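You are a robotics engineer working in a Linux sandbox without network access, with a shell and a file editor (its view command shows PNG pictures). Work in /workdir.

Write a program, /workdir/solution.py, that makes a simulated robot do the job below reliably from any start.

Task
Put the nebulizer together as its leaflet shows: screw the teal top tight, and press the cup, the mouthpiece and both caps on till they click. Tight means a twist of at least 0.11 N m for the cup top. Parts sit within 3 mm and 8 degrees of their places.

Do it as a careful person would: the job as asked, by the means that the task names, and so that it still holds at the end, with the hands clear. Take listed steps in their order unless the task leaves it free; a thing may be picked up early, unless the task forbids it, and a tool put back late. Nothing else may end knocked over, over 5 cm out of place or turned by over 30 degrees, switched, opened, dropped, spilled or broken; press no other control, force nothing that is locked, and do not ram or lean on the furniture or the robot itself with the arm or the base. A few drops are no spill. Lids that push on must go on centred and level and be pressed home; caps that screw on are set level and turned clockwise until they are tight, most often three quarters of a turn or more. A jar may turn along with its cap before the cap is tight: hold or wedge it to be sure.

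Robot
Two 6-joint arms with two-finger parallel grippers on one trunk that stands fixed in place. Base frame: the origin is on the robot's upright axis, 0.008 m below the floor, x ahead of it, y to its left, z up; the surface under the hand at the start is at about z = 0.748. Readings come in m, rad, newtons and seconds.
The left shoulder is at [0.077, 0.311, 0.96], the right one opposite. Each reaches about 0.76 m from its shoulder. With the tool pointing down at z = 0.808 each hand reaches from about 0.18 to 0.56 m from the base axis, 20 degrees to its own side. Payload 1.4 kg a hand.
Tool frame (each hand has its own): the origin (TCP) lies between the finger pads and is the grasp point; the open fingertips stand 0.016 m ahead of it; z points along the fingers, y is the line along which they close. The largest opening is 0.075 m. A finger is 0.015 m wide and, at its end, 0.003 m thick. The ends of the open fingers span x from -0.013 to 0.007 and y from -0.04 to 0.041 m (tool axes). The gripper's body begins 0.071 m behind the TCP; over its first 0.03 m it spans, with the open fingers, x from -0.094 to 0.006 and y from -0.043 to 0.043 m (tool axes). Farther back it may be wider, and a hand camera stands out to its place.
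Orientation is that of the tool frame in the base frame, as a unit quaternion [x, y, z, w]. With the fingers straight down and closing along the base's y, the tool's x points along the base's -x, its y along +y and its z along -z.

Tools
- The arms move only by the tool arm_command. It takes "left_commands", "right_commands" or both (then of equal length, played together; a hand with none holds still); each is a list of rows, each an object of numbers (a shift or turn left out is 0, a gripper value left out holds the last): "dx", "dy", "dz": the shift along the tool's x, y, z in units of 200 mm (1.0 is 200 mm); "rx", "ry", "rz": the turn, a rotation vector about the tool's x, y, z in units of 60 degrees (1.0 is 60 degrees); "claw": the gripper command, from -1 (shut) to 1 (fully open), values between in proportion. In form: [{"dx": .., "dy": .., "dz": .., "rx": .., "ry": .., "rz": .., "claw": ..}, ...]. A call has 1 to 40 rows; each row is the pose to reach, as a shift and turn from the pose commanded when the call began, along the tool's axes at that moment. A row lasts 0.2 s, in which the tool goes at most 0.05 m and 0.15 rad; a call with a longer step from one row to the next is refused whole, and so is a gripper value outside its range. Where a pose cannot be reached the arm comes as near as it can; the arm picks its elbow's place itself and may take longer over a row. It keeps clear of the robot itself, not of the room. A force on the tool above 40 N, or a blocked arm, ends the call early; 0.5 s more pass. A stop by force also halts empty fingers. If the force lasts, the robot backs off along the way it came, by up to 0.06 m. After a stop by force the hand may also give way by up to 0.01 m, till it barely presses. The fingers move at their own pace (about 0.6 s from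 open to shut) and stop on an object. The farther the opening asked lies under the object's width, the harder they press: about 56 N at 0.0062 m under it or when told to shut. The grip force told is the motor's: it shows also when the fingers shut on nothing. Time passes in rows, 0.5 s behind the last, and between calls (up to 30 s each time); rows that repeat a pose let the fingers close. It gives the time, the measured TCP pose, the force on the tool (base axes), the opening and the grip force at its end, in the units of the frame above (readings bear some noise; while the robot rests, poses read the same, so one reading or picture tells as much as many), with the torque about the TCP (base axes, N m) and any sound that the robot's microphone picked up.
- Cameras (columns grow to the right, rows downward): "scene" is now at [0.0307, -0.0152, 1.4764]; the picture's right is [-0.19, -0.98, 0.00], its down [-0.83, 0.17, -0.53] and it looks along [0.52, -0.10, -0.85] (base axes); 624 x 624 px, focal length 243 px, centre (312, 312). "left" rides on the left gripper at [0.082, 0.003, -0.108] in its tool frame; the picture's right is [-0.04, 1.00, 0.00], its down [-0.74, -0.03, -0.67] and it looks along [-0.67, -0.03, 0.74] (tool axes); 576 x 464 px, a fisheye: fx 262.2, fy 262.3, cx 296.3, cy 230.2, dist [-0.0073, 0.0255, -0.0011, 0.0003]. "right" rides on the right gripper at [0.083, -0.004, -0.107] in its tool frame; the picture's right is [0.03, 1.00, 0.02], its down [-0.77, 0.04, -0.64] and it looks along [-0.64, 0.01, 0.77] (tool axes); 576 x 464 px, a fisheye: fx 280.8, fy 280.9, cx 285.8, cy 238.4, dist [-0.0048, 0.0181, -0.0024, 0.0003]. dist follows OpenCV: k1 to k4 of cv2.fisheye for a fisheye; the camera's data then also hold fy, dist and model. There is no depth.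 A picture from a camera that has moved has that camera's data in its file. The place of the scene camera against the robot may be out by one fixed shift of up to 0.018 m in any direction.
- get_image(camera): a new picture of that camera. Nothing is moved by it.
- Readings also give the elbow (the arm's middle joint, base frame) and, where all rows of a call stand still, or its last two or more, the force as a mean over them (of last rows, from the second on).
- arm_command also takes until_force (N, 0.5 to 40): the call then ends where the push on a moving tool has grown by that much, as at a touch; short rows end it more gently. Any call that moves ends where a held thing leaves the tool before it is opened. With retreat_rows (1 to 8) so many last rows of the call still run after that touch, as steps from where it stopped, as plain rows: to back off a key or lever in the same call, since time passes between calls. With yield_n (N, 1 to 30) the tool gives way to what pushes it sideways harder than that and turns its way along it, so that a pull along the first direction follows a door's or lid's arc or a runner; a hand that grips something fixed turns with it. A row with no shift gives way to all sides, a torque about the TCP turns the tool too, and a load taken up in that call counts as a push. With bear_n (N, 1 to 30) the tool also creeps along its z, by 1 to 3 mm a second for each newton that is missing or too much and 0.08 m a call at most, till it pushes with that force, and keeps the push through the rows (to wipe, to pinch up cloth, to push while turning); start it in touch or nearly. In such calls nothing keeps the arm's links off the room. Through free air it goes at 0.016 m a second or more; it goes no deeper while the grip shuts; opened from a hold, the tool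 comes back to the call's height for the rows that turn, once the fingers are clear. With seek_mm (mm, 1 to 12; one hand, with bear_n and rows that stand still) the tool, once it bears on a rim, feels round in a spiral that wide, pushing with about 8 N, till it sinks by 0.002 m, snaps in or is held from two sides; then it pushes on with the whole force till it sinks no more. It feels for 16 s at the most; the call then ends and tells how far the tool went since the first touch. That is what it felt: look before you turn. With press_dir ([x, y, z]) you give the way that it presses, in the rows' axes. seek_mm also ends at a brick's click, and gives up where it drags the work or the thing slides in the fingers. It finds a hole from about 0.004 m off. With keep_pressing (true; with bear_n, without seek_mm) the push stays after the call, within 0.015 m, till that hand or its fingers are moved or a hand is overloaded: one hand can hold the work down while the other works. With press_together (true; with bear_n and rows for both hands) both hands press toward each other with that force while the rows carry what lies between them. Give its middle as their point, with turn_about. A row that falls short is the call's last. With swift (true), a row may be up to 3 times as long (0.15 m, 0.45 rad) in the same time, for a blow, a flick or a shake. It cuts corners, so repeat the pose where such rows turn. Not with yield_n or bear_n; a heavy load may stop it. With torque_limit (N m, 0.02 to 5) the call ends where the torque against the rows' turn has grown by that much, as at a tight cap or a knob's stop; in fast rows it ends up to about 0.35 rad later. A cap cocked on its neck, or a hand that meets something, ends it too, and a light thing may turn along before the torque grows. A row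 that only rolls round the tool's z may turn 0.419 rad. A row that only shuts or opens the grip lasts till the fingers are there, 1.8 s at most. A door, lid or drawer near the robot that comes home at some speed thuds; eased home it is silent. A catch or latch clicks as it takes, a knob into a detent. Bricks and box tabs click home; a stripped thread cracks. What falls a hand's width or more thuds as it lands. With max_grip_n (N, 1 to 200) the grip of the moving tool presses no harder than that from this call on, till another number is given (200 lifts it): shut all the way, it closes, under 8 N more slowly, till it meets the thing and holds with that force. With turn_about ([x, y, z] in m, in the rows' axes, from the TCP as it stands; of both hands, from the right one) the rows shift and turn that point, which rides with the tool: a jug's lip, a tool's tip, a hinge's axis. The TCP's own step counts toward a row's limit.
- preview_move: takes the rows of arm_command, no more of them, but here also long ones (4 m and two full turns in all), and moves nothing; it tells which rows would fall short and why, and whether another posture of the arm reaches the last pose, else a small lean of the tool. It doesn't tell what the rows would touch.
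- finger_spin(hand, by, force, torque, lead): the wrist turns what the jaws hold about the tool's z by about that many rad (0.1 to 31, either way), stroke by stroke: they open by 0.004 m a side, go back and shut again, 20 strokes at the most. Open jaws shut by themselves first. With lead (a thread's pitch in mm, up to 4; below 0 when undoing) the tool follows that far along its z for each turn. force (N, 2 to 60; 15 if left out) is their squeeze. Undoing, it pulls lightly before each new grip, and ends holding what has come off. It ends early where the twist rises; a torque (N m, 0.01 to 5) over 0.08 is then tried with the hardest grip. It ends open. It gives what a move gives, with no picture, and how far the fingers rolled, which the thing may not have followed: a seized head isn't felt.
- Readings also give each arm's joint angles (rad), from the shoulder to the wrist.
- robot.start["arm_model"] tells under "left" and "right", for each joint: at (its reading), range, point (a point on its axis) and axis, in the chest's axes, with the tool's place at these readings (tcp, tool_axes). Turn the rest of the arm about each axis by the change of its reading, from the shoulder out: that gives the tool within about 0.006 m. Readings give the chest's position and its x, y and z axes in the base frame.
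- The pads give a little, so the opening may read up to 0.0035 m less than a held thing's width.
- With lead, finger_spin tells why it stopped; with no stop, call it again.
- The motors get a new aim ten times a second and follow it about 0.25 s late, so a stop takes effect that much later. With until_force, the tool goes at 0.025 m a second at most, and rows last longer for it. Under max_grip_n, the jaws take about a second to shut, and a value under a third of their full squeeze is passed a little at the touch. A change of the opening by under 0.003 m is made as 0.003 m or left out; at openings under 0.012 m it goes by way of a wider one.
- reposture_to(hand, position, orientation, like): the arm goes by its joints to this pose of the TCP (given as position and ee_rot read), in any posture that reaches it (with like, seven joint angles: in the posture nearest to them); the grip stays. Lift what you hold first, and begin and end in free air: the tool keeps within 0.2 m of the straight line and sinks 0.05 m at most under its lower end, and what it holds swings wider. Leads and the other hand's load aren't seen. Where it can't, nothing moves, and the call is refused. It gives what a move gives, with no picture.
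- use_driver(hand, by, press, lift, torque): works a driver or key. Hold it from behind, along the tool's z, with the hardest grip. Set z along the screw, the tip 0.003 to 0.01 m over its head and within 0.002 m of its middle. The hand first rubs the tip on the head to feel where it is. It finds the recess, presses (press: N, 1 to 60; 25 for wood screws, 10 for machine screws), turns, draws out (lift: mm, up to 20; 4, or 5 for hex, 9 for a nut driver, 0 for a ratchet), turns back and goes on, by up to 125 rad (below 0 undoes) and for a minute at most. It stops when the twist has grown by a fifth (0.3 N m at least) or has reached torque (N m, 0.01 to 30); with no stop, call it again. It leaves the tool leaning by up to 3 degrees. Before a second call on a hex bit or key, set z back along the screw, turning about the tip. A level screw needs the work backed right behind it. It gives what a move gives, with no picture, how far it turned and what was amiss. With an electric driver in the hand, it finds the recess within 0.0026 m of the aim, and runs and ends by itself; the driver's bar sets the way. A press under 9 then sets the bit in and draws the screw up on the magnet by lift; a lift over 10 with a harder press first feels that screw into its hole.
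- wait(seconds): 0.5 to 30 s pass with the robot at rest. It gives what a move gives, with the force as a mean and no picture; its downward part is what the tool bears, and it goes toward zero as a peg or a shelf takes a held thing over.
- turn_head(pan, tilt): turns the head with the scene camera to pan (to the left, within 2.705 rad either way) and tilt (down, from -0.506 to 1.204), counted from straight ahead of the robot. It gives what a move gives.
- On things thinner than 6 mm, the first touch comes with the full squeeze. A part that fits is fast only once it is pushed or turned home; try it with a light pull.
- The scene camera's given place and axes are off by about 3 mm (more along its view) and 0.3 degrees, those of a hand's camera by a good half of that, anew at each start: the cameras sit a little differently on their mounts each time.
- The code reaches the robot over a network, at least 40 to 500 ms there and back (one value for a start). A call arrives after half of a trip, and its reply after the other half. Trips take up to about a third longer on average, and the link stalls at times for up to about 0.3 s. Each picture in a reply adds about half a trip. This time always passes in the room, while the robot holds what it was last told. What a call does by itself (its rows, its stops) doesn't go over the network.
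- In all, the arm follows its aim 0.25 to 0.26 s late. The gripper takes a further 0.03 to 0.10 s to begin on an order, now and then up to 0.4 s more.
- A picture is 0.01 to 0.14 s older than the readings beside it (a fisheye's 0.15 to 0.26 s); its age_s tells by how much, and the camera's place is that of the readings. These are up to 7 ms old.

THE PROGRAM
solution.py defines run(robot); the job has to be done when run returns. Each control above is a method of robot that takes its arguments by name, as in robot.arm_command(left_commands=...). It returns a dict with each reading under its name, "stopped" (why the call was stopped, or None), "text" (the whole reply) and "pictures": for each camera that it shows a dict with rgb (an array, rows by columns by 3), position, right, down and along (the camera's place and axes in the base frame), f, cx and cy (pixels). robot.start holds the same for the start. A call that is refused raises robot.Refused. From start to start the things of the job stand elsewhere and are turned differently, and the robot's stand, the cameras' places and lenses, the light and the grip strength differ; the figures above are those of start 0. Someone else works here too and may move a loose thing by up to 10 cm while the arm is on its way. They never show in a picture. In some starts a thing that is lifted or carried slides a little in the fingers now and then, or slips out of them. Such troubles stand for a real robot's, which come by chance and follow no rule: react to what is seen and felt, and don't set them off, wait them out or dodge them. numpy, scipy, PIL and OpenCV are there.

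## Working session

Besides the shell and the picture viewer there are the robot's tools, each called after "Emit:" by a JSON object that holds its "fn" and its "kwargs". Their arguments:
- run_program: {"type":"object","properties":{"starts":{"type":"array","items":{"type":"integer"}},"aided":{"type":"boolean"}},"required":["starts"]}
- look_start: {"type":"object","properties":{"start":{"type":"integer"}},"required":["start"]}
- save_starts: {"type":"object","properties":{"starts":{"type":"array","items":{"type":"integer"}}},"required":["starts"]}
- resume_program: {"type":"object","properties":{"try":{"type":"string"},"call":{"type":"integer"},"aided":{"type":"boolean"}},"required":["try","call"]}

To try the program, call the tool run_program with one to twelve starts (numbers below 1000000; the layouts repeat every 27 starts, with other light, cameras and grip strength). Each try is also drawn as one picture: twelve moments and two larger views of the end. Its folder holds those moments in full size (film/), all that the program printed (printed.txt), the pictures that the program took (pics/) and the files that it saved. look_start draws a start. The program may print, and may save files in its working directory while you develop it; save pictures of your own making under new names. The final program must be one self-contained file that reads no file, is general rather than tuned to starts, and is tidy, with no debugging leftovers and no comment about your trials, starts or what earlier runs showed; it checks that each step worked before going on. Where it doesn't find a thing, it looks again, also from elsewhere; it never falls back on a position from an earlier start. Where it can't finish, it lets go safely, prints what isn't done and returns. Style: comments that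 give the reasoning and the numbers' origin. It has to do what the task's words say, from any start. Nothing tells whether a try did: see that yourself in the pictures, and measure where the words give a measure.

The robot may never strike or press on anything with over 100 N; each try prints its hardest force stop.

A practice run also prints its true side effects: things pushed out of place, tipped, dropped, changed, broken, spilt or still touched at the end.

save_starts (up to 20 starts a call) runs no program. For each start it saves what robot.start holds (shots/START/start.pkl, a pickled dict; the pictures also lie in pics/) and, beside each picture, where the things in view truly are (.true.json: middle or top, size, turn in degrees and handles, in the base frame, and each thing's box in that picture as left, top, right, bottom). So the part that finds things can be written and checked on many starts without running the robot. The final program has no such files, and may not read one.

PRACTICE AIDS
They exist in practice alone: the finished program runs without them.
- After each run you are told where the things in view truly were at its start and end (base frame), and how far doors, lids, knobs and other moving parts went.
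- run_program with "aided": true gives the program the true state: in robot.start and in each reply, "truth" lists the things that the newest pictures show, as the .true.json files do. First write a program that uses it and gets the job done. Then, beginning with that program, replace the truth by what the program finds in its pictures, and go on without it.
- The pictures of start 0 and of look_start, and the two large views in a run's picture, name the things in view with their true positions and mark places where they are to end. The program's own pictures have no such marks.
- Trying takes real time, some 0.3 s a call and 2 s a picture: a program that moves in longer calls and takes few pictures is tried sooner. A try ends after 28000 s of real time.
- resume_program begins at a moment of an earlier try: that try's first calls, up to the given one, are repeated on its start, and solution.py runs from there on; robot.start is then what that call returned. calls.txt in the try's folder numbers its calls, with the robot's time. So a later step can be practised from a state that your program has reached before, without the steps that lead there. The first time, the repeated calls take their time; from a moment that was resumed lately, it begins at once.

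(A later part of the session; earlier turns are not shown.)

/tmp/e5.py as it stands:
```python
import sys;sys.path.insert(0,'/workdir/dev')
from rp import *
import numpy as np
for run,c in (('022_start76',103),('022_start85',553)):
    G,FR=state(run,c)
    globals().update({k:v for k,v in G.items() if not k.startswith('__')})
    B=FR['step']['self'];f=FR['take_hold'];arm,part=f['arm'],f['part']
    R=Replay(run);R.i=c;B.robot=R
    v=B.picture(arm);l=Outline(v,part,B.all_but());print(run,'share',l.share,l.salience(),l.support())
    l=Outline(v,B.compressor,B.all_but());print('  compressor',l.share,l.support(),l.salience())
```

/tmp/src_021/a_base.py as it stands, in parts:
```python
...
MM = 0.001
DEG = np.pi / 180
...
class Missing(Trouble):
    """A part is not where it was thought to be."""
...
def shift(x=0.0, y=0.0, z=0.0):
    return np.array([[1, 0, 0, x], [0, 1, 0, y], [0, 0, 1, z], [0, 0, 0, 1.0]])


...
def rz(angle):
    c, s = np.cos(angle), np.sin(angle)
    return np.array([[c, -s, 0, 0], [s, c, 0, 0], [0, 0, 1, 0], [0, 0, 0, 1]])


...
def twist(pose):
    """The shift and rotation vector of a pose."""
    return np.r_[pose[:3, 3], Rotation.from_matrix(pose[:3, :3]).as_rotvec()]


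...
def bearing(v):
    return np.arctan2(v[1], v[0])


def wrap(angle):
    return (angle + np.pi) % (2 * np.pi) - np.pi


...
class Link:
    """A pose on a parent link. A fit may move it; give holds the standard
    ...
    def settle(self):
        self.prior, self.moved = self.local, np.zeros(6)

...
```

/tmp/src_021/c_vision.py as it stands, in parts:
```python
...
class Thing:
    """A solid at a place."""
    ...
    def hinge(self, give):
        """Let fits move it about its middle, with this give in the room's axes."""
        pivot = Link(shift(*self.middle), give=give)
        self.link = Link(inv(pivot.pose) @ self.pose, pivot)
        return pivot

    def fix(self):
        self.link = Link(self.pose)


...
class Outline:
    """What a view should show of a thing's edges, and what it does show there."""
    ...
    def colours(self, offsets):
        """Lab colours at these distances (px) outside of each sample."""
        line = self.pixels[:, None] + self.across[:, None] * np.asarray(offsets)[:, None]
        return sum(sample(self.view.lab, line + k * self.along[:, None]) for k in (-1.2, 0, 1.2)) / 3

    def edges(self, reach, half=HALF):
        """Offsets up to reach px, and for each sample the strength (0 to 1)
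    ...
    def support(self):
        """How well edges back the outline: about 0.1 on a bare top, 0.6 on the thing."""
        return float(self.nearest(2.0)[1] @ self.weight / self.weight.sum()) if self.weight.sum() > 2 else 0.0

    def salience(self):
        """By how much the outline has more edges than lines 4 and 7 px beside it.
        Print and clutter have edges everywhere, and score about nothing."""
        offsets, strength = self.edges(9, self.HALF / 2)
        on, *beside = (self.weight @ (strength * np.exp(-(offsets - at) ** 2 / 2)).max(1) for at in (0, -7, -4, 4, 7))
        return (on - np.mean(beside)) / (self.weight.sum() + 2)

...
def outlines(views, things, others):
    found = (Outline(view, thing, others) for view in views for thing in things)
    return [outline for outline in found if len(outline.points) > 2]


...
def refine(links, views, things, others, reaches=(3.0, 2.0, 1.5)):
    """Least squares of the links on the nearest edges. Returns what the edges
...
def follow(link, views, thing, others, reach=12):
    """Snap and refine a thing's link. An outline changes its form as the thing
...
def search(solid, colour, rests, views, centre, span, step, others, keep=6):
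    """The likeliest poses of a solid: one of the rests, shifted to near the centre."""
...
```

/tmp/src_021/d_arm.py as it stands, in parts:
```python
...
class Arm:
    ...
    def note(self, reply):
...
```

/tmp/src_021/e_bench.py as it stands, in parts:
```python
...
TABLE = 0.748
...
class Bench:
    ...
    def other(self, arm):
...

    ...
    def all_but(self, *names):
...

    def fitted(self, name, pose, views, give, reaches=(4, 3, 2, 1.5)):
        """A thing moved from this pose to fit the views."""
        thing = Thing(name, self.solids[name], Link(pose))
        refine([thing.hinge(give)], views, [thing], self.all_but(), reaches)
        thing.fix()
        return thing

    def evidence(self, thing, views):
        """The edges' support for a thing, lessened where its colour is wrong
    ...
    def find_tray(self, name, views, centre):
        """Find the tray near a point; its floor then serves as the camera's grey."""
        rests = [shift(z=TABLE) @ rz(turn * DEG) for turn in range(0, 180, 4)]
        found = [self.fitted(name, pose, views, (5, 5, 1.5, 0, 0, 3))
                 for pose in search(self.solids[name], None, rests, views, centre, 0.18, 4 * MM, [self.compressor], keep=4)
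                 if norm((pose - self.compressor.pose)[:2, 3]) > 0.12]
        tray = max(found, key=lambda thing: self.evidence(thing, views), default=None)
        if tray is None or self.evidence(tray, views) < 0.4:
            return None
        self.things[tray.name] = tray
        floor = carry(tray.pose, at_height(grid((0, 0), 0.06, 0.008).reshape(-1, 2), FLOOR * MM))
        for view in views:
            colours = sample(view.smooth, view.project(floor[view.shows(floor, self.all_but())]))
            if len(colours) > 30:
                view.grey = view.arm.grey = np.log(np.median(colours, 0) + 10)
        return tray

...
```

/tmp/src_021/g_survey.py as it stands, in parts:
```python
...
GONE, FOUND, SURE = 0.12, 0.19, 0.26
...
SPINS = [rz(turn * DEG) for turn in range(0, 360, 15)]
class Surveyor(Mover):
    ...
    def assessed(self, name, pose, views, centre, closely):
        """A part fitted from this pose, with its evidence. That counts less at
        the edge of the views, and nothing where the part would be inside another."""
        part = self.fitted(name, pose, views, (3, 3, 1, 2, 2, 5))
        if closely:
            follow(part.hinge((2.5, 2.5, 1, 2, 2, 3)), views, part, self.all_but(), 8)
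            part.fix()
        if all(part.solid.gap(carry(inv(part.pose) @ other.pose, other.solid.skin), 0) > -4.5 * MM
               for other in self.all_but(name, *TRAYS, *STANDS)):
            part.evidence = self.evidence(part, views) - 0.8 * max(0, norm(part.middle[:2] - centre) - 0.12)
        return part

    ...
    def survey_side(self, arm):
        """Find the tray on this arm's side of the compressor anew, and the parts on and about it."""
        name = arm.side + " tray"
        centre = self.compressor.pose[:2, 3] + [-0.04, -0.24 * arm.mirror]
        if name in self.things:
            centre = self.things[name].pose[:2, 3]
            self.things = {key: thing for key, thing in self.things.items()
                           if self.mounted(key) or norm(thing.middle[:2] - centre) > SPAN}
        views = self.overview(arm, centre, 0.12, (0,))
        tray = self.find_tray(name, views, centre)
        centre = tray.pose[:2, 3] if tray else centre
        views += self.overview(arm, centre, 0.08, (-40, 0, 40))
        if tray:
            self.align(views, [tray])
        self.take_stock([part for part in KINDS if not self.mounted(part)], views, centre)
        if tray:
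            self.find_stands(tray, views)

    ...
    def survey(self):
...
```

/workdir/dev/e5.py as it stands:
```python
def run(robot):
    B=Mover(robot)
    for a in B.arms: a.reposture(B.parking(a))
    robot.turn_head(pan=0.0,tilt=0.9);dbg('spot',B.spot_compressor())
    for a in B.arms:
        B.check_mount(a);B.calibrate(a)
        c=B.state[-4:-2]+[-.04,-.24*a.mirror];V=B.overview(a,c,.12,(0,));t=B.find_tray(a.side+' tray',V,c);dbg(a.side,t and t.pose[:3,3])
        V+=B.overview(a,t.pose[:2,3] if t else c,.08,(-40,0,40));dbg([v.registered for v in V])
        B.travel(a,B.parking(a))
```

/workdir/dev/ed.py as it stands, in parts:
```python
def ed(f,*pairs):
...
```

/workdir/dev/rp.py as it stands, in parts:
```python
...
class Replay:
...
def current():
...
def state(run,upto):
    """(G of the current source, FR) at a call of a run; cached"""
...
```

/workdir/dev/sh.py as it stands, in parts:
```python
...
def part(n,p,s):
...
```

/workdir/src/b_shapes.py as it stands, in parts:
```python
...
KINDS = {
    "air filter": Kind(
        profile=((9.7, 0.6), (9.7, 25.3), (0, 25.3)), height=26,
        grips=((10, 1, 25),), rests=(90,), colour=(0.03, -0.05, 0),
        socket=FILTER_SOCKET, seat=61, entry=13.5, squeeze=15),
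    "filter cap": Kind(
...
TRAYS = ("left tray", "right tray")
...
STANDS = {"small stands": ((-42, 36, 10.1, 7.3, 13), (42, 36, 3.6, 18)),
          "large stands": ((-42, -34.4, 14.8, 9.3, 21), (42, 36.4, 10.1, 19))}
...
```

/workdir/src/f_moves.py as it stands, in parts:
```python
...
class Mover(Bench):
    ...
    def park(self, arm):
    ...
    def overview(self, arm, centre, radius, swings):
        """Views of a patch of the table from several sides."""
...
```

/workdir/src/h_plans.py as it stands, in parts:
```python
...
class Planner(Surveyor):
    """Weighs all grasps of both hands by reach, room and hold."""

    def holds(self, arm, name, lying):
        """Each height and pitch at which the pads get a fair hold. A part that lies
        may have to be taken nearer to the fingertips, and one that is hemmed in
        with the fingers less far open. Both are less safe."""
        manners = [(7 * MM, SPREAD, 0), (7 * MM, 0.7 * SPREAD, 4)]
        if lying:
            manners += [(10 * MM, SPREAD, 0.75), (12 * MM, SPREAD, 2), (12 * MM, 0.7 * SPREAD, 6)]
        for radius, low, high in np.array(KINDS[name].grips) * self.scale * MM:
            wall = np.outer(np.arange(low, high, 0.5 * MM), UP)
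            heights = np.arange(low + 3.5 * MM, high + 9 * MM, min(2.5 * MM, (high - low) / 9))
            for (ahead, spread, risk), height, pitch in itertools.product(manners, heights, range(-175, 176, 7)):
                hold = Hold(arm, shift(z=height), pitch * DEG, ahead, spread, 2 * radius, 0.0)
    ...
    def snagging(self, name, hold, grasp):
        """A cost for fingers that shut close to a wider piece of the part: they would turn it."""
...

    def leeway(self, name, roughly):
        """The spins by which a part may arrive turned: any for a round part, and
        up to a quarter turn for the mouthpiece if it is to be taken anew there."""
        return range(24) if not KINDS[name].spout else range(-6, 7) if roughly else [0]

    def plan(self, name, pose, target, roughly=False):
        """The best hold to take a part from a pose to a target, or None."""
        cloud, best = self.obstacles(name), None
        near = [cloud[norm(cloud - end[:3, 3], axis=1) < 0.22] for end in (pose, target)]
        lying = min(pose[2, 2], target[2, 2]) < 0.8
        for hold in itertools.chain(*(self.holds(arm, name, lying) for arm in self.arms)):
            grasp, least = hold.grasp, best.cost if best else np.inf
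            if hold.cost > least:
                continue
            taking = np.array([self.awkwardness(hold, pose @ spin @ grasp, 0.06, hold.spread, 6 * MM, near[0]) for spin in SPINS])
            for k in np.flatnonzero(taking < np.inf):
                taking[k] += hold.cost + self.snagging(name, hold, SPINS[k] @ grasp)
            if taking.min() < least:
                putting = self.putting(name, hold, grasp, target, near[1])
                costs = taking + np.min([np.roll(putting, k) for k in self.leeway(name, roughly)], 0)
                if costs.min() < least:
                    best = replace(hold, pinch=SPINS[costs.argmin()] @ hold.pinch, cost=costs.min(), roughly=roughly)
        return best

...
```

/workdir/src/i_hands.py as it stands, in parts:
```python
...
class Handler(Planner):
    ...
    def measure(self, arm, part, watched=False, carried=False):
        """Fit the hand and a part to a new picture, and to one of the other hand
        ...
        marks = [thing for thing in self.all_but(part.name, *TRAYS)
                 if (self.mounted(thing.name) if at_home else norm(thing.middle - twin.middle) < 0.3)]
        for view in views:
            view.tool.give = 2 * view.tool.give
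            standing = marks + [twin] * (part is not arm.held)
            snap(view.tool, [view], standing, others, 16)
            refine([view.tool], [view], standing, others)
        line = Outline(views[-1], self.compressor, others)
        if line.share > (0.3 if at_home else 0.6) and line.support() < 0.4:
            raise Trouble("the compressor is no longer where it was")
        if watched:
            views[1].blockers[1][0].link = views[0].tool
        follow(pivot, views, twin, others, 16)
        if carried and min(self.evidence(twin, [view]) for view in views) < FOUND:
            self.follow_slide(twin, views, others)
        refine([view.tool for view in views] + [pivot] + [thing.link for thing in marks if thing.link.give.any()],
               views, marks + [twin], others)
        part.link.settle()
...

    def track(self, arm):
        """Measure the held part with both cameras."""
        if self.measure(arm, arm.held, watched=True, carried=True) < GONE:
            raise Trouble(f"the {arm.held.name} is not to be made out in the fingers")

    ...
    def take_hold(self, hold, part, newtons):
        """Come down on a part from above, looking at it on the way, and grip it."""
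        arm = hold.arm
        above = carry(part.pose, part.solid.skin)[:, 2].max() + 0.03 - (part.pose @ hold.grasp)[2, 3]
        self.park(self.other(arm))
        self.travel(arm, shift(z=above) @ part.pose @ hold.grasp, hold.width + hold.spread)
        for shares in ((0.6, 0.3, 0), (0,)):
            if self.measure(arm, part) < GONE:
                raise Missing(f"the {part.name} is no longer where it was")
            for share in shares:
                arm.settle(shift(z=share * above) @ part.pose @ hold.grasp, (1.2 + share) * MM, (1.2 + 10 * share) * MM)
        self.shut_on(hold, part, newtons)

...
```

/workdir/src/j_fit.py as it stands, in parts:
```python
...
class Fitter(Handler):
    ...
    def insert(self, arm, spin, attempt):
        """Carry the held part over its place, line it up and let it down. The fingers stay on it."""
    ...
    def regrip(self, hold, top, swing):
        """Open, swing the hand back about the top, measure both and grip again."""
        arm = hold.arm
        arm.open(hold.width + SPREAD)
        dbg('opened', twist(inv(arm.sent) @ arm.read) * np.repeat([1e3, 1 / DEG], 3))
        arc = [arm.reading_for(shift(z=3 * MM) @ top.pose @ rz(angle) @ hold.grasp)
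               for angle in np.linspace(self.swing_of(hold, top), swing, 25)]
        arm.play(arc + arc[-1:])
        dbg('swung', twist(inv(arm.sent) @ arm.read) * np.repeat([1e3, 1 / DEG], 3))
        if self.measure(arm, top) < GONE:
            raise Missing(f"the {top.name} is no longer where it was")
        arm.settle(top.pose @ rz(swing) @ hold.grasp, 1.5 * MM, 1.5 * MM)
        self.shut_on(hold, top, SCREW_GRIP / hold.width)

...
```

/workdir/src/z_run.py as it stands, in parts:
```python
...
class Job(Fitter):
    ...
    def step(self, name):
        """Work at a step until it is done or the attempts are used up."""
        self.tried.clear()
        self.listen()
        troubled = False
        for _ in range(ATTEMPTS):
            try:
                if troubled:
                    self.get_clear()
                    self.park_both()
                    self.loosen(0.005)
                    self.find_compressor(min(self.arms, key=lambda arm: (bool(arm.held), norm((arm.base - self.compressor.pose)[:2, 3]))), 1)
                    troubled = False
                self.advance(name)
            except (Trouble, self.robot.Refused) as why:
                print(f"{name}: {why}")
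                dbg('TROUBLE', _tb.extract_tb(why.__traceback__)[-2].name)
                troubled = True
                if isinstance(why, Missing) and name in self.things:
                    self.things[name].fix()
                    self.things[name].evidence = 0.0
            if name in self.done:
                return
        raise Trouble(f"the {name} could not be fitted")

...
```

```bash
cd /workdir; export OMP_NUM_THREADS=1 OPENBLAS_NUM_THREADS=1; sed -i 's/for run,c/for rn,c/;s/state(run,c)/state(rn,c)/;s/Replay(run)/Replay(rn)/;s/print(run,/print(rn,/' /tmp/e5.py; cat > /tmp/e4.py <<'E'
import sys;sys.path.insert(0,'/workdir/dev')
from rp import *
import numpy as np
G,FR=state('022_start105',33)
globals().update({k:v for k,v in G.items() if not k.startswith('__')})
f=FR['survey_side'];B=f['self'];views=f['views'];centre=f['centre'];name=f['name'];print(centre,len(views),views[0].registered)
rests = [shift(z=TABLE) @ rz(turn * DEG) for turn in range(0, 180, 4)]
ims=[]
for pose in search(B.solids[name], None, rests, views, centre, 0.18, 4 * MM, [B.compressor], keep=4):
    t=B.fitted(name, pose, views, (5, 5, 1.5, 0, 0, 3));l=Outline(views[0],t,B.all_but())
    print(pose[:3,3]*1e3,t.pose[:3,3]*1e3,bearing(t.pose[:2,0])/DEG,B.evidence(t,views),l.share,l.support(),l.salience())
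    im=cv2.resize(views[0].rgb,None,fx=3,fy=3)
    for x,y in l.pixels: cv2.circle(im,(int(3*x+1),int(3*y+1)),1,(255,0,0),-1)
    ims.append(im[700:1392,450:1350])
cv2.imwrite('/tmp/a.png',np.hstack(ims[:2])[...,::-1])
E
python /tmp/e4.py & python /tmp/e5.py; wait
```

```text
ended at 34 End()
[ 0.44 -0.24] 1 True
[ 507.66 -251.9   748.  ] [ 507.71 -253.85  749.13] 96.56334605282268 0.39478035314171284 0.9999999999882412 0.43425838845634834 0.22089326405843795
[ 527.66 -239.9   748.  ] [ 529.79 -240.1   748.17] 6.622682368914031 0.38006546618035314 0.9999999999881586 0.41807201279883854 0.24882682463613162
[ 511.66 -255.9   748.  ] [ 514.19 -256.51  747.61] 90.436114453491 0.31896517262861956 0.9999999999882065 0.3508616898918577 0.15779854873823035
[ 523.66 -255.9   748.  ] [ 523.51 -254.8   748.08] -0.1056679444971074 0.24111456980034537 0.9999999999881913 0.2652260267806646 0.0920159130989019
022_start76 share 0.9999999999826155 0.018245014746782185 0.15192120086746452
  compressor 0.6569309173972926 0.3546030093870404 0.16690552685750254
ended at 554 End()
022_start85 share 0.34429153032015725 -0.04438265546042267 0.3064597237193738
  compressor 0.7835915581726862 0.39616713038259527 0.139978880892952
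```

View /tmp/a.png

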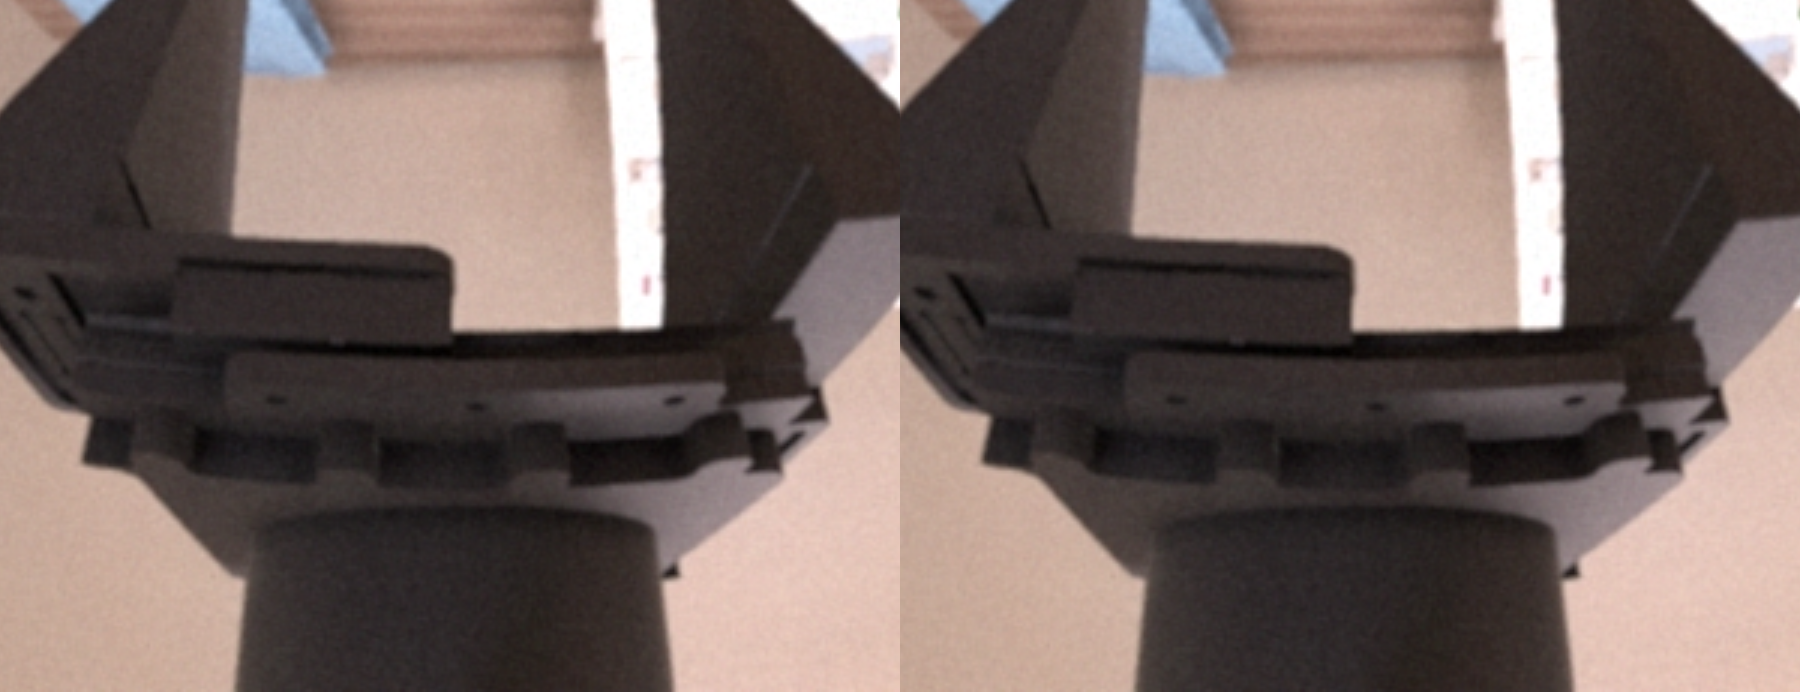

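```bash
cd /workdir; sed -i 's/im\[700:1392,450:1350\]/im[:700,350:1250][::-1,::-1]/' /tmp/e4.py; echo 'print(B.scale)' >> /tmp/e4.py; python /tmp/e4.py | tail -1
```

```text
1.0016152892945605
```

View /tmp/a.png

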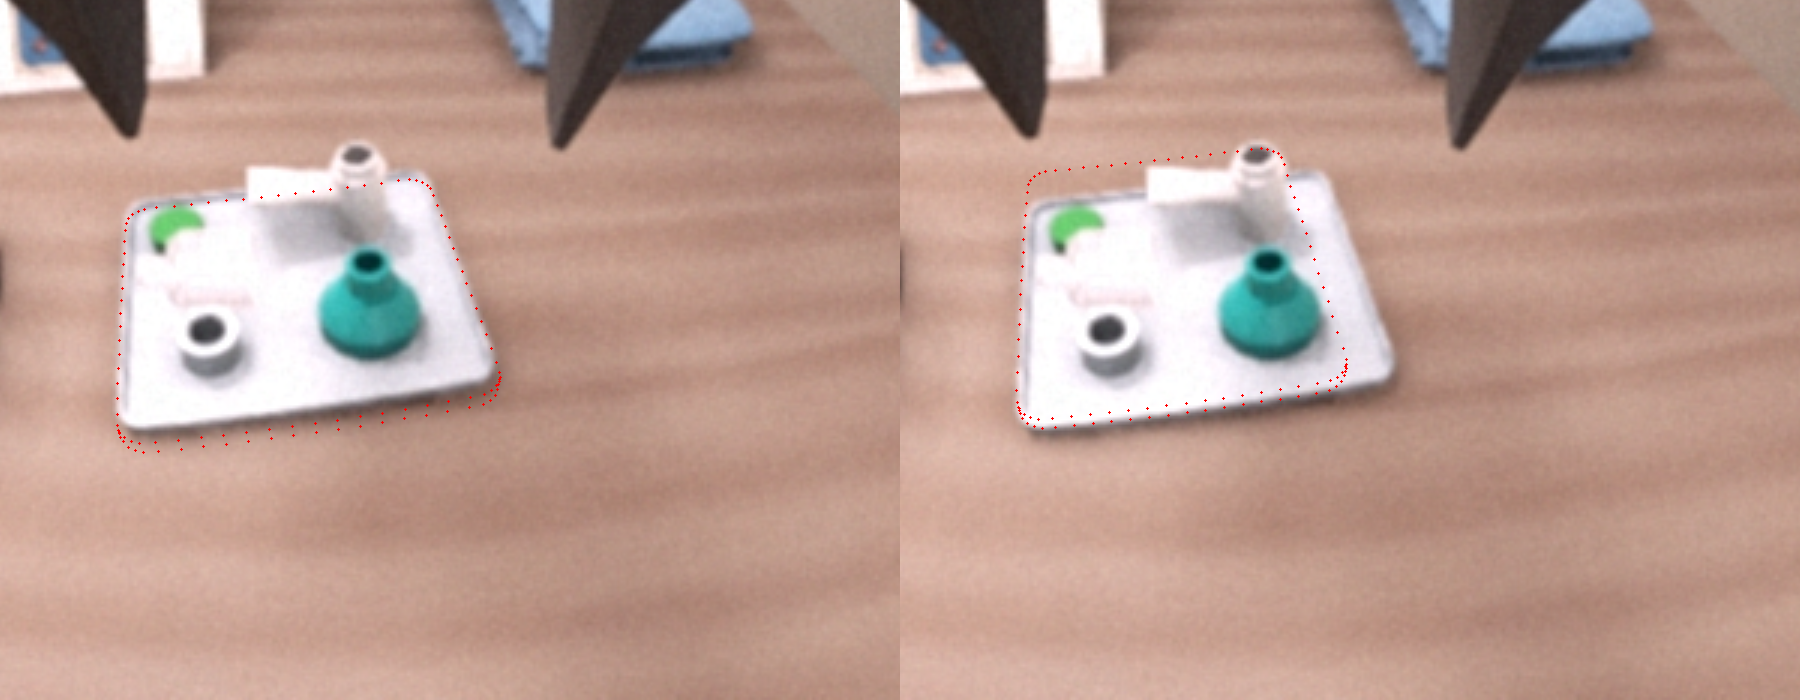

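```bash
cd /workdir; cat runs/02[012]_start*/printed.txt | grep ' ms ' | sed 's/.* ms \[//;s/\].*//' | awk '{sh=$(NF-1);su=$NF; if(NF==4&&sh>0.3)print "watched",su; if(NF==3&&sh>0.6)print "alone",su}' | sort -k1,1 -k2,2n | awk '{n[$1]++; if(n[$1]<=12)s[$1]=s[$1]" "$2} END{for(k in n)print k,n[k],s[k]}'
cat > dev/t9.py <<'E'
# tray finding on logged runs with the current source
import sys;sys.path.insert(0,'/workdir/dev')
from rp import *
import time
G=current();globals().update({k:v for k,v in G.items() if not k.startswith('__') and k!='run'})
class J(Job):
    def take_stock(s,*a,**k): pass
    def travel(s,arm,goal,opening=None):
        R=s.robot
        while R.log[R.i+1][0]=='arm_command':
            R.i+=1
            for a in s.arms: a.note(R.log[R.i][2])
    def viewpoint(s,*a,**k): pass
    def find_tray(s,name,views,centre):
        t=super().find_tray(name,views,centre);s.o+=f' {s.evidence(t,views):.2f}' if t else ' NONE';return t
    def find_stands(s,tray,views):
        super().find_stands(tray,views)
for rn in sys.argv[1:]:
    R=Replay(rn);B=J(R);B.o='';t0=time.time();B.survey();T={}
    for l in R.log[:R.i+1]: T.update({t['name']:t for t in l[2].get('truth',[])})
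    c=T['nebulizer compressor'];C=shift(*c['centre'][:2],0)@rz(c['yaw']*DEG);o=''
    for n,m,st in zip(TRAYS,('nebulizer filter tray','nebulizer cup tray'),STANDS):
        if n in B.things:
            t=T[m];A=inv(C)@shift(*t['centre'][:2],0)@rz(t['yaw']*DEG);E=inv(B.compressor.pose)@B.things[n].pose
            S=inv(B.compressor.pose)@B.things[st].pose if st in B.things else np.eye(4)
            o+=f' | {norm((A-E)[:2,3])*1e3:.1f} mm {wrap(2*bearing((inv(A)@E)[:2,0]))/2/DEG:.1f} deg st {norm((A-S)[:2,3])*1e3:.0f} {bearing((inv(A)@S)[:2,0])/DEG:.0f}'
    print(rn,B.o,o,round(time.time()-t0),flush=True)
E
export OMP_NUM_THREADS=1 OPENBLAS_NUM_THREADS=1; L=$(cd runs; ls -d 02[012]_start*); (echo $L | xargs -n 16 -P 2 python dev/t9.py) 2>&1 | sort | cut -c1-150
```

```text
watched 902  0.55 0.56 0.56 0.56 0.57 0.57 0.57 0.58 0.58 0.58 0.58 0.59
alone 290  0.42 0.42 0.43 0.43 0.44 0.45 0.46 0.46 0.46 0.46 0.47 0.47
020_start65  0.51 0.50  | 0.6 mm -0.4 deg st 1 -0 | 0.4 mm -0.8 deg st 0 179 6
020_start67  0.54 0.54  | 0.7 mm -0.7 deg st 1 -1 | 2.3 mm 0.1 deg st 2 -180 6
020_start68  0.49 0.43  | 3.4 mm 0.7 deg st 3 1 | 5.1 mm 0.5 deg st 5 -180 6
020_start70  0.50 0.47  | 2.0 mm 0.2 deg st 2 0 | 3.6 mm -0.2 deg st 4 -0 7
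020_start72  0.53 0.49  | 2.3 mm 0.1 deg st 2 0 | 3.0 mm 0.1 deg st 3 -180 6
020_start73  0.50 0.59  | 1.9 mm -0.6 deg st 2 -1 | 3.1 mm 0.1 deg st 3 -180 5
020_start74  0.49 0.59  | 3.9 mm -0.1 deg st 4 -0 | 1.7 mm -0.4 deg st 2 -0 5
020_start86  0.57 0.58  | 3.6 mm -1.7 deg st 4 -2 | 0.5 mm -0.4 deg st 0 -0 6
021_start113  0.69 0.57  | 2.8 mm -0.5 deg st 3 -1 | 3.2 mm -0.3 deg st 3 180 7
021_start69  0.58 0.52  | 1.3 mm 0.7 deg st 1 1 | 5.5 mm 0.4 deg st 6 0 5
021_start71  0.42 0.50  | 1.2 mm 0.1 deg st 1 0 | 2.3 mm 0.4 deg st 2 0 5
021_start75  0.59 0.67  | 1.7 mm 0.2 deg st 2 0 | 1.5 mm 0.6 deg st 1 1 6
021_start76  0.63 0.52  | 3.2 mm -0.9 deg st 3 -1 | 1.5 mm -0.4 deg st 1 180 5
021_start77  0.52 0.50  | 2.4 mm -0.8 deg st 2 -1 | 1.5 mm -0.1 deg st 1 180 7
021_start78  0.52 0.49  | 1.3 mm -0.9 deg st 1 -1 | 1.9 mm 0.0 deg st 2 -180 6
021_start79  0.52 0.67  | 4.0 mm -0.4 deg st 4 -0 | 0.2 mm 0.1 deg st 0 -180 6
021_start80  0.52 0.46  | 2.8 mm 0.4 deg st 3 0 | 2.8 mm 0.6 deg st 3 1 6
021_start85  0.55 0.50  | 2.0 mm -0.6 deg st 2 -1 | 0.8 mm -0.5 deg st 1 -1 6
021_start90  0.59 0.53  | 0.6 mm -0.2 deg st 1 -0 | 3.3 mm 0.4 deg st 3 -180 6
021_start93  0.55 0.61  | 2.1 mm -0.1 deg st 2 -0 | 2.2 mm 0.1 deg st 2 0 6
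022_start102  0.60 0.51  | 2.7 mm 0.6 deg st 3 1 | 3.0 mm 1.0 deg st 3 1 6
022_start105  0.57 NONE  | 5.2 mm -1.4 deg st 5 -1 5
022_start108  0.54 0.45  | 3.5 mm -0.6 deg st 4 -1 | 2.2 mm -2.8 deg st 2 -3 5
022_start109  0.49 0.65  | 3.7 mm -0.5 deg st 4 -0 | 1.7 mm 0.0 deg st 2 0 6
022_start112  0.55 0.46  | 2.7 mm 0.2 deg st 3 0 | 1.7 mm -0.2 deg st 2 -0 6
022_start120  0.50 0.60  | 1.7 mm -0.3 deg st 2 -0 | 2.5 mm 0.2 deg st 2 0 5
022_start48  0.54 0.65  | 1.5 mm 0.2 deg st 1 0 | 1.4 mm 0.6 deg st 1 1 6
022_start51  0.53 0.49  | 1.3 mm -0.4 deg st 1 -0 | 0.8 mm 0.4 deg st 1 0 6
022_start75  0.57 0.66  | 0.8 mm 0.2 deg st 1 0 | 1.5 mm 0.6 deg st 2 1 6
022_start76  0.64 0.53  | 3.0 mm -0.8 deg st 3 -1 | 1.2 mm -0.9 deg st 1 179 5
022_start78  0.51 0.54  | 1.5 mm -1.1 deg st 1 -1 | 2.0 mm 0.1 deg st 2 -180 6
022_start85  0.63 0.53  | 2.0 mm -0.0 deg st 2 -0 | 0.4 mm -0.6 deg st 0 -1 6
```

```bash
cd /workdir; cat > dev/t10.py <<'E'
import sys;sys.path.insert(0,'/workdir/dev')
from rp import *
import time
G=current();globals().update({k:v for k,v in G.items() if not k.startswith('__') and k!='run'})
def border(lines,w,half,k):
    s=n=0
    for l in lines:
        c=l.colours([-k,k]);d=norm((c[:,0]-c[:,1])*[w,1,1],axis=1);wt=l.weight*l.rim;s+=wt@(d*d/(d*d+half*half));n+=wt.sum()
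    return s/(n+2)
class J(Job):
    def take_stock(s,names,views,centre):
        name=views[0].arm.side+' tray';R=s.robot;T={}
        for l in R.log[:R.i+1]: T.update({t['name']:t for t in l[2].get('truth',[])})
        c=T['nebulizer compressor'];C=shift(*c['centre'][:2],0)@rz(c['yaw']*DEG);t=T['nebulizer filter tray' if name[0]=='l' else 'nebulizer cup tray'];A=s.compressor.pose@inv(C)@shift(*t['centre'][:2],0)@rz(t['yaw']*DEG)
        rests = [shift(z=TABLE) @ rz(turn * DEG) for turn in range(0, 180, 4)]
        for vs in (views[:1],views):
            good,bad=[],[]
            for pose in search(s.solids[name], None, rests, vs, centre, 0.18, 4 * MM, [s.compressor], keep=4):
                th=Thing(name,s.solids[name],Link(pose));follow(th.hinge((6,6,1,0,0,3)),vs,th,s.all_but(),14);th.fix()
                L=outlines(vs,[th],s.all_but());e=norm((th.pose-A)[:2,3])*1e3;a=wrap(2*bearing((inv(A)@th.pose)[:2,0]))/2/DEG
                (good if e<6 and abs(a)<4 else bad).append([s.evidence(th,vs),border(L,.3,5,3),e])
            s.o+=' | '+str(np.array(max(good)).round(2) if good else None)+' '+str(np.max(bad,0)[:2].round(2) if bad else None)
    def align(s,*a): pass
    def travel(s,arm,goal,opening=None):
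        R=s.robot
        while R.log[R.i+1][0]=='arm_command':
            R.i+=1
            for a in s.arms: a.note(R.log[R.i][2])
    def viewpoint(s,*a,**k): pass
for rn in sys.argv[1:]:
    R=Replay(rn);B=J(R);B.o='';B.survey();print(rn[9:],B.o,flush=True)
E
export OMP_NUM_THREADS=1 OPENBLAS_NUM_THREADS=1; L=$(cd runs; ls -d 02[012]_start*); (echo $L | xargs -n 16 -P 2 python dev/t10.py) 2>&1 | sed 's/  */ /g;s/ \]/]/g' | cut -c1-170
```

```text
80 | [0.52 0.91 3.16] [0.34 0.52] | [0.58 0.91 1.51] [0.48 0.79] | [0.6 0.87 2.41] [0.32 0.49] | [0.6 0.88 1.6] [0.31 0.46]
65 | [0.52 0.92 4.22] [0.35 0.6] | [0.52 0.92 1.49] [0.35 0.6] | [0.49 0.91 0.73] [0.3 0.44] | [0.54 0.89 0.77] [0.31 0.52]
67 | [0.6 0.89 4.44] [0.33 0.47] | [0.59 0.9 0.34] [0.32 0.47] | [0.54 0.87 2.46] [0.27 0.51] | [0.51 0.89 1.37] [0.29 0.51]
85 | [0.63 0.91 2.27] [0.34 0.52] | [0.62 0.93 1.22] [0.34 0.53] | [0.54 0.89 1.67] [0.33 0.53] | [0.59 0.91 1.24] [0.34 0.52]
68 | None [0.54 0.88] | [0.54 0.87 1.44] [0.37 0.55] | [0.55 0.8 5.47] [0.35 0.57] | [0.52 0.77 3.34] [0.32 0.54]
90 | [0.62 0.9 0.97] [0.36 0.49] | [0.57 0.91 0.43] [0.31 0.47] | [0.53 0.91 3.81] [0.29 0.53] | [0.57 0.92 0.8] [0.29 0.54]
93 | [0.55 0.9 5.07] [0.55 0.89] | [0.59 0.92 0.8] [0.3 0.52] | [0.6 0.83 2.22] [0.32 0.46] | [0.59 0.79 2.58] [0.35 0.47]
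70 | [0.56 0.91 3.37] [0.57 0.86] | [0.63 0.92 1.23] [0.58 0.81] | [0.44 0.77 3.44] [0.51 0.77] | [0.48 0.83 2.09] [0.3 0.51]
102 | [0.59 0.95 3.24] [0.34 0.58] | [0.62 0.96 1.5] [0.34 0.55] | [0.66 0.94 1.66] [0.37 0.62] | [0.58 0.95 1.29] [0.31 0.53]
72 | [0.57 0.9 3.25] [0.35 0.52] | [0.57 0.91 1.48] [0.33 0.49] | [0.52 0.9 4.71] [0.33 0.5] | [0.54 0.88 1.67] [0.3 0.54]
73 | [0.58 0.88 2.79] [0.36 0.52] | [0.58 0.89 1.57] [0.32 0.5] | [0.59 0.86 3.13] [0.36 0.49] | [0.55 0.82 4.41] [0.32 0.48]
105 | [0.64 0.92 1.99] [0.35 0.53] | [0.61 0.93 0.84] [0.31 0.54] | [0.53 0.86 1.74] [0.38 0.64] | [0.51 0.86 1.01] [0.35 0.62]
74 | [0.56 0.92 1.53] [0.32 0.55] | [0.57 0.93 2.77] [0.31 0.54] | [0.59 0.89 1.77] [0.41 0.79] | [0.58 0.9 2.4] [0.34 0.61]
108 | [0.54 0.9 3.93] [0.38 0.86] | [0.6 0.92 3.19] [0.32 0.47] | [0.61 0.91 1.72] [0.36 0.53] | [0.6 0.93 1.36] [0.34 0.55]
86 | [0.71 0.93 2.04] [0.28 0.59] | [0.59 0.91 3.62] [0.28 0.46] | [0.58 0.94 1.71] [0.34 0.61] | [0.59 0.94 1.01] [0.33 0.55]
109 | [0.52 0.84 5.17] [0.31 0.53] | [0.59 0.87 1.37] [0.3 0.47] | [0.65 0.91 1.81] [0.43 0.52] | [0.57 0.91 1.27] [0.34 0.53]
112 | [0.54 0.91 3.04] [0.36 0.52] | [0.58 0.93 1.33] [0.3 0.55] | [0.52 0.91 1.97] [0.34 0.56] | [0.5 0.9 1.52] [0.27 0.49]
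113 | [0.71 0.95 2.73] [0.35 0.5] | [0.59 0.95 3.57] [0.29 0.55] | [0.6 0.95 4.57] [0.35 0.61] | [0.55 0.94 1.68] [0.3 0.56]
120 | [0.53 0.92 0.63] [0.31 0.55] | [0.55 0.84 3.13] [0.26 0.54] | [0.59 0.9 3.1] [0.32 0.57] | [0.55 0.9 2.89] [0.33 0.58]
69 | [0.58 0.9 1.24] [0.59 0.85] | [0.59 0.91 1.31] [0.33 0.55] | [0.53 0.85 3.64] [0.32 0.57] | [0.56 0.87 3.67] [0.3 0.48]
48 | [0.59 0.88 2.17] [0.25 0.46] | [0.62 0.9 1.2] [0.24 0.43] | [0.64 0.91 1.48] [0.48 0.57] | [0.58 0.92 1.3] [0.34 0.57]
71 | [0.54 0.92 4.8] [0.32 0.55] | [0.58 0.93 1.37] [0.28 0.5] | [0.5 0.88 2.43] [0.35 0.53] | [0.51 0.85 2.87] [0.29 0.53]
51 | [0.54 0.88 4.04] [0.27 0.49] | [0.57 0.89 0.55] [0.28 0.49] | [0.51 0.88 2.92] [0.51 0.83] | [0.55 0.87 0.95] [0.33 0.52]
75 | [0.59 0.9 1.36] [0.31 0.47] | [0.65 0.91 1.06] [0.34 0.49] | [0.67 0.9 1.62] [0.42 0.56] | [0.59 0.91 1.31] [0.33 0.5]
75 | [0.57 0.9 1.28] [0.32 0.52] | [0.62 0.91 1.02] [0.31 0.46] | [0.66 0.9 1.55] [0.41 0.56] | [0.59 0.91 1.09] [0.3 0.48]
76 | [0.63 0.92 2.55] [0.26 0.44] | [0.59 0.94 1.89] [0.3 0.49] | [0.53 0.89 1.73] [0.34 0.55] | [0.55 0.9 2.54] [0.31 0.56]
76 | [0.64 0.92 2.83] [0.31 0.37] | [0.56 0.94 2.83] [0.3 0.49] | [0.53 0.89 1.41] [0.34 0.55] | [0.53 0.9 2.63] [0.3 0.56]
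77 | [0.61 0.91 3.5] [0.33 0.58] | [0.56 0.91 2.98] [0.29 0.52] | None [0.56 0.84] | [0.57 0.89 1.17] [0.35 0.54]
78 | [0.59 0.92 3.08] [0.32 0.51] | [0.58 0.94 0.29] [0.29 0.53] | [0.53 0.9 2.12] [0.33 0.6] | [0.52 0.89 2.4] [0.31 0.53]
78 | [0.58 0.92 2.88] [0.32 0.51] | [0.6 0.94 0.42] [0.3 0.56] | [0.52 0.9 2.04] [0.34 0.6] | [0.54 0.89 2.27] [0.34 0.55]
85 | [0.63 0.9 3.6] [0.35 0.58] | [0.64 0.93 0.96] [0.34 0.51] | [0.54 0.9 1.49] [0.33 0.55] | [0.58 0.91 1.24] [0.34 0.52]
79 | [0.55 0.89 5.2] [0.35 0.52] | [0.6 0.89 1.62] [0.31 0.51] | [0.67 0.91 0.83] [0.37 0.66] | [0.56 0.91 1.43] [0.34 0.57]
```

```bash
cd /workdir; cat > /tmp/f1.py <<'E'
import sys;sys.path.insert(0,'/workdir/dev')
from ed import *
ed('e_bench.py','''    def fitted(self, name, pose, views, give, reaches=(4, 3, 2, 1.5)):
        """A thing moved from this pose to fit the views."""
        thing = Thing(name, self.solids[name], Link(pose))
        refine([thing.hinge(give)], views, [thing], self.all_but(), reaches)
        thing.fix()
        return thing
''','''    def fitted(self, name, pose, views, give):
        """A thing moved from this pose onto the nearest edges."""
        thing = Thing(name, self.solids[name], Link(pose))
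        refine([thing.hinge(give)], views, [thing], self.all_but(), (4, 3, 2, 1.5))
        thing.fix()
        return thing

    def followed(self, name, pose, views, give, reach):
        """A thing moved from this pose onto the best edges within reach."""
        thing = Thing(name, self.solids[name], Link(pose))
        follow(thing.hinge(give), views, thing, self.all_but(), reach)
        thing.fix()
        return thing
''',
'''[self.fitted(name, pose, views, (5, 5, 1.5, 0, 0, 3))''','''[self.followed(name, pose, views, (6, 6, 1, 0, 0, 3), 14)''')
ed('g_survey.py','''            follow(part.hinge((2.5, 2.5, 1, 2, 2, 3)), views, part, self.all_but(), 8)
            part.fix()
''','''            part = self.followed(name, part.pose, views, (2.5, 2.5, 1, 2, 2, 3), 8)
''',
'''        views += self.overview(arm, centre, 0.08, (-40, 0, 40))
''','''        views += self.overview(arm, centre, 0.08, (-40, 0, 40))
        tray = self.find_tray(name, views, centre) or tray
''')
ed('i_hands.py','''        if line.share > (0.3 if at_home else 0.6) and line.support() < 0.4:
''','''        # From down among the parts it shows at a grazing angle, with weaker edges.
        shown, backed = (0.3, 0.4) if at_home else (0.6, 0.3)
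        if line.share > shown and line.support() < backed:
''',
'''        for shares in ((0.6, 0.3, 0), (0,)):
            if self.measure(arm, part) < GONE:
                raise Missing(f"the {part.name} is no longer where it was")
            for share in shares:
                arm.settle(shift(z=share * above) @ part.pose @ hold.grasp, (1.2 + share) * MM, (1.2 + 10 * share) * MM)
        self.shut_on''','''        self.confirm(arm, part)
        for share in (0.6, 0.3, 0):
            arm.settle(shift(z=share * above) @ part.pose @ hold.grasp, (1.2 + share) * MM, (1.2 + 10 * share) * MM)
        # From so low down, a neighbour may hide the part.
        arm.lens.link, arm.lens.blockers = Link(arm.pose @ arm.mount), []
        if Outline(arm.lens, part, self.all_but()).share > 0.5:
            self.confirm(arm, part)
            arm.settle(part.pose @ hold.grasp, 1.2 * MM, 1.2 * MM)
        self.shut_on''',
'''        self.park(self.other(arm))
        self.travel(arm, shift(z=above)''','''        self.grasps_tried.append(part.pose @ hold.grasp)
        self.park(self.other(arm))
        self.travel(arm, shift(z=above)''',
'''    def track(self, arm):''','''    def confirm(self, arm, part):
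        """Measure a part that is about to be gripped."""
        if self.measure(arm, part) < GONE:
            raise Missing(f"the {part.name} is no longer where it was")

    def track(self, arm):''')
ed('j_fit.py','''        if self.measure(arm, top) < GONE:
            raise Missing(f"the {top.name} is no longer where it was")
''','''        self.confirm(arm, top)
''')
ed('h_plans.py','''    """Weighs all grasps of both hands by reach, room and hold."""
''','''    """Weighs all grasps of both hands by reach, room and hold."""

    def __init__(self, robot):
        super().__init__(robot)
        self.grasps_tried = []      # the tool's poses, in the step at hand
''',
'''    def leeway(self''','''    def staleness(self, tool):
        """A cost for a grasp like one that has not led to the end of this step before."""
        return sum(2 for tried in self.grasps_tried
                   if norm((tool - tried)[:3, 3]) < 0.02 and norm(twist(inv(tried) @ tool)[3:]) < 20 * DEG)

    def leeway(self''',
'''                taking[k] += hold.cost + self.snagging(name, hold, SPINS[k] @ grasp)
''','''                spun = SPINS[k] @ grasp
                taking[k] += hold.cost + self.snagging(name, hold, spun) + self.staleness(pose @ spun)
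''')
ed('z_run.py','''        self.tried.clear()
''','''        self.tried.clear()
        self.grasps_tried.clear()
''')
E
python /tmp/f1.py; dev/mk.sh; export OMP_NUM_THREADS=1 OPENBLAS_NUM_THREADS=1; L=$(cd runs; ls -d 02[012]_start*); (echo $L | xargs -n 16 -P 2 python dev/t9.py) 2>&1 | sort | cut -c10-150 | sed 's/ mm//g;s/ deg st [0-9]*//g' | paste - - 
```

```text
2163 solution.py
65  0.54 0.52 0.55 0.54  | 2.3 -0.5 -0 | 0.7 -0.8 179 8	67  0.59 0.59 0.53 0.52  | 1.0 -0.6 -1 | 0.8 0.1 -180 8
68  0.54 0.54 0.57 0.54  | 0.3 0.6 1 | 4.1 0.8 1 8	70  0.57 0.63 0.48 0.48  | 0.7 0.2 0 | 2.4 -0.3 -0 10
72  0.58 0.57 0.52 0.54  | 1.4 -0.1 -0 | 2.1 -0.1 -0 9	73  0.58 0.58 0.59 0.55  | 0.9 -0.2 -0 | 2.9 0.0 -180 8
74  0.56 0.57 0.59 0.58  | 3.1 -0.1 -0 | 1.8 -0.5 -0 8	86  0.71 0.58 0.57 0.58  | 1.4 -0.1 -0 | 0.9 -0.4 -0 8
113  0.71 0.58 0.59 0.55  | 2.3 -0.2 -0 | 0.8 -0.3 -0 9	69  0.60 0.59 0.52 0.56  | 1.0 0.8 1 | 3.8 0.4 0 8
71  0.54 0.58 0.51 0.51  | 1.3 0.4 0 | 2.7 0.4 0 7	75  0.59 0.65 0.67 0.59  | 0.6 0.3 0 | 1.5 0.6 1 8
76  0.63 0.59 0.53 0.55  | 2.6 -0.9 -1 | 1.7 -0.9 179 7	77  0.61 0.56 0.57 0.57  | 3.2 -0.8 -1 | 1.3 -0.8 179 8
78  0.58 0.59 0.52 0.54  | 0.6 -0.4 -0 | 1.9 0.1 -180 7	79  0.56 0.60 0.67 0.56  | 2.3 -0.5 -1 | 1.3 0.3 -180 8
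80  0.51 0.58 0.59 0.60  | 1.1 0.5 0 | 1.6 0.7 1 8	85  0.63 0.62 0.54 0.59  | 1.6 0.0 0 | 0.5 -0.7 -1 8
90  0.62 0.57 0.53 0.57  | 0.4 0.1 0 | 0.8 0.3 0 9	93  0.57 0.60 0.61 0.59  | 1.4 -0.4 -0 | 1.0 0.2 0 9
102  0.60 0.62 0.66 0.58  | 1.0 0.5 1 | 1.3 0.7 1 9	105  0.64 0.61 0.53 0.51  | 3.7 -0.7 -1 | 1.5 -0.1 180 8
108  0.54 0.60 0.58 0.60  | 3.4 -0.6 -1 | 0.7 0.0 0 8	109  0.53 0.59 0.65 0.57  | 2.0 -0.5 -0 | 1.1 -0.5 -1 8
112  0.55 0.57 0.54 0.49  | 1.7 0.0 0 | 0.9 -0.6 -1 8	120  0.53 0.55 0.59 0.55  | 2.3 -0.3 -0 | 2.4 0.3 0 8
48  0.58 0.62 0.65 0.58  | 1.1 0.3 0 | 1.5 0.6 1 8	51  0.54 0.57 0.52 0.56  | 0.7 -0.2 -0 | 0.6 0.2 0 8
75  0.57 0.62 0.66 0.59  | 0.5 0.3 0 | 1.5 0.6 1 8	76  0.65 0.56 0.53 0.53  | 2.9 -0.8 -1 | 2.2 -0.9 179 7
78  0.59 0.58 0.53 0.53  | 0.7 -0.4 -0 | 2.0 0.4 -180 7	85  0.63 0.64 0.54 0.59  | 1.5 0.0 0 | 0.4 -0.8 -1 8
```

```bash
cd /workdir; cat > dev/t11.py <<'E'
# whole survey on logged runs with the current source; stands' scores and parts' errors
import sys;sys.path.insert(0,'/workdir/dev')
from rp import *
import time
G=current();G['dbg']=lambda *a:None;globals().update({k:v for k,v in G.items() if not k.startswith('__') and k!='run'})
class J(Job):
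    def travel(s,arm,goal,opening=None):
        R=s.robot
        while R.log[R.i+1][0]=='arm_command':
            R.i+=1
            for a in s.arms: a.note(R.log[R.i][2])
    def viewpoint(s,*a,**k): pass
    def find_stands(s,tray,views):
        for name in STANDS:
            if name in s.things: continue
            for turn in sorted((0,np.pi),key=lambda t:(tray.pose@rz(t))[1,0]):
                thing=Thing(name, s.solids[name], Link(tray.pose @ rz(turn)))
                hidden = 1 - np.mean([Outline(view, thing, s.all_but()).share for view in views]);lines = outlines(views, [thing], s.all_but())
                s.o+=' %.2f'%(sum(line.share * line.salience() for line in lines) / len(views) + 0.15 * hidden)
        s.o+=' |';super().find_stands(tray,views)
for rn in sys.argv[1:]:
    R=Replay(rn);B=J(R);B.o='';t0=time.time();B.survey();T={}
    for l in R.log[:R.i+1]: T.update({t['name']:t for t in l[2].get('truth',[])})
    print(rn[9:],B.o,[round(T[m]['yaw']) for m in ('nebulizer filter tray','nebulizer cup tray')],' '.join('%.2f'%B.things[n].evidence if n in B.things else '--' for n in KINDS),flush=True)
E
export OMP_NUM_THREADS=1 OPENBLAS_NUM_THREADS=1; L=$(cd runs; ls -d 020_start* 021_start{113,69,71,77,79,80,90,93} 022_start{105,108,76,120,109,51}); (echo $L | xargs -n 11 -P 2 timeout 570 python dev/t11.py) 2>&1 | cut -c1-150
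```

```text
65  0.25 0.10 0.02 -0.00 | 0.18 0.10 | [-89, -87] 0.43 0.43 0.42 0.33 0.49 0.38 0.32 0.40
77  0.10 0.14 0.06 0.01 | 0.15 0.09 | [-79, -82] 0.42 0.42 0.38 0.34 0.53 0.42 0.38 0.58
79  0.31 0.04 -0.01 -0.03 | 0.18 0.12 | [-107, -114] 0.44 0.46 0.43 0.38 0.56 0.36 0.34 0.47
67  0.27 0.01 -0.01 -0.01 | 0.16 0.11 | [-79, -99] 0.44 0.47 0.44 0.23 0.54 0.38 0.32 0.62
80  0.12 0.14 -0.01 -0.00 | 0.18 0.10 | [-101, -92] 0.41 0.43 0.44 0.34 0.47 0.40 0.40 0.60
68  0.20 0.00 0.05 0.03 | 0.13 0.06 | [-89, -70] 0.39 0.41 0.34 0.31 0.54 0.44 0.35 0.56
90  0.13 0.04 0.01 -0.00 | 0.28 0.06 | [-83, -84] 0.43 0.38 0.46 0.35 0.50 0.42 0.42 0.61
70  0.21 0.11 0.02 0.03 | 0.17 0.07 | [-87, -90] 0.41 0.43 0.40 0.34 0.53 0.33 0.31 0.49
93  0.17 0.18 0.03 0.01 | 0.20 0.17 | [-97, -116] 0.45 0.45 0.42 0.42 0.57 0.39 0.50 0.59
72  0.34 0.02 0.06 0.03 | 0.18 0.08 | [-88, -86] 0.45 0.46 0.36 0.35 0.48 0.40 0.39 0.57
105  0.14 0.06 0.03 0.00 | 0.04 0.09 | [-86, -84] 0.46 0.48 0.42 0.27 0.59 0.38 0.34 0.29
73  0.31 0.03 0.04 0.02 | 0.14 0.12 | [-86, -107] 0.46 0.45 0.46 0.40 0.50 0.43 0.41 0.54
108  0.08 0.05 0.06 0.02 | 0.15 0.18 | [-96, -88] 0.38 0.38 0.38 0.40 0.44 0.40 0.42 0.60
74  0.16 0.01 0.01 -0.02 | 0.17 0.07 | [-104, -104] 0.44 0.44 0.42 0.35 0.51 0.40 0.38 0.51
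109  0.33 0.06 0.03 0.01 | 0.28 0.08 | [-107, -118] 0.45 0.47 0.45 0.30 0.54 0.38 0.32 0.58
86  0.14 0.14 0.04 0.01 | 0.24 0.10 | [-72, -78] 0.45 0.42 0.40 0.40 0.58 0.47 0.40 0.54
113  0.27 0.10 0.03 0.02 | 0.23 0.09 | [-72, -78] 0.44 0.44 0.40 0.36 0.53 0.44 0.38 0.56
120  0.08 0.06 -0.00 0.04 | 0.23 0.10 | [-97, -116] 0.44 0.47 0.43 0.35 0.58 0.36 0.36 0.57
69  0.24 0.01 0.03 0.04 | 0.15 0.08 | [-100, -86] 0.42 0.50 0.40 0.35 0.55 0.42 0.34 0.46
51  0.32 0.05 0.04 0.00 | 0.26 0.02 | [-86, -84] 0.49 0.43 0.42 0.39 0.48 0.39 0.35 0.41
```

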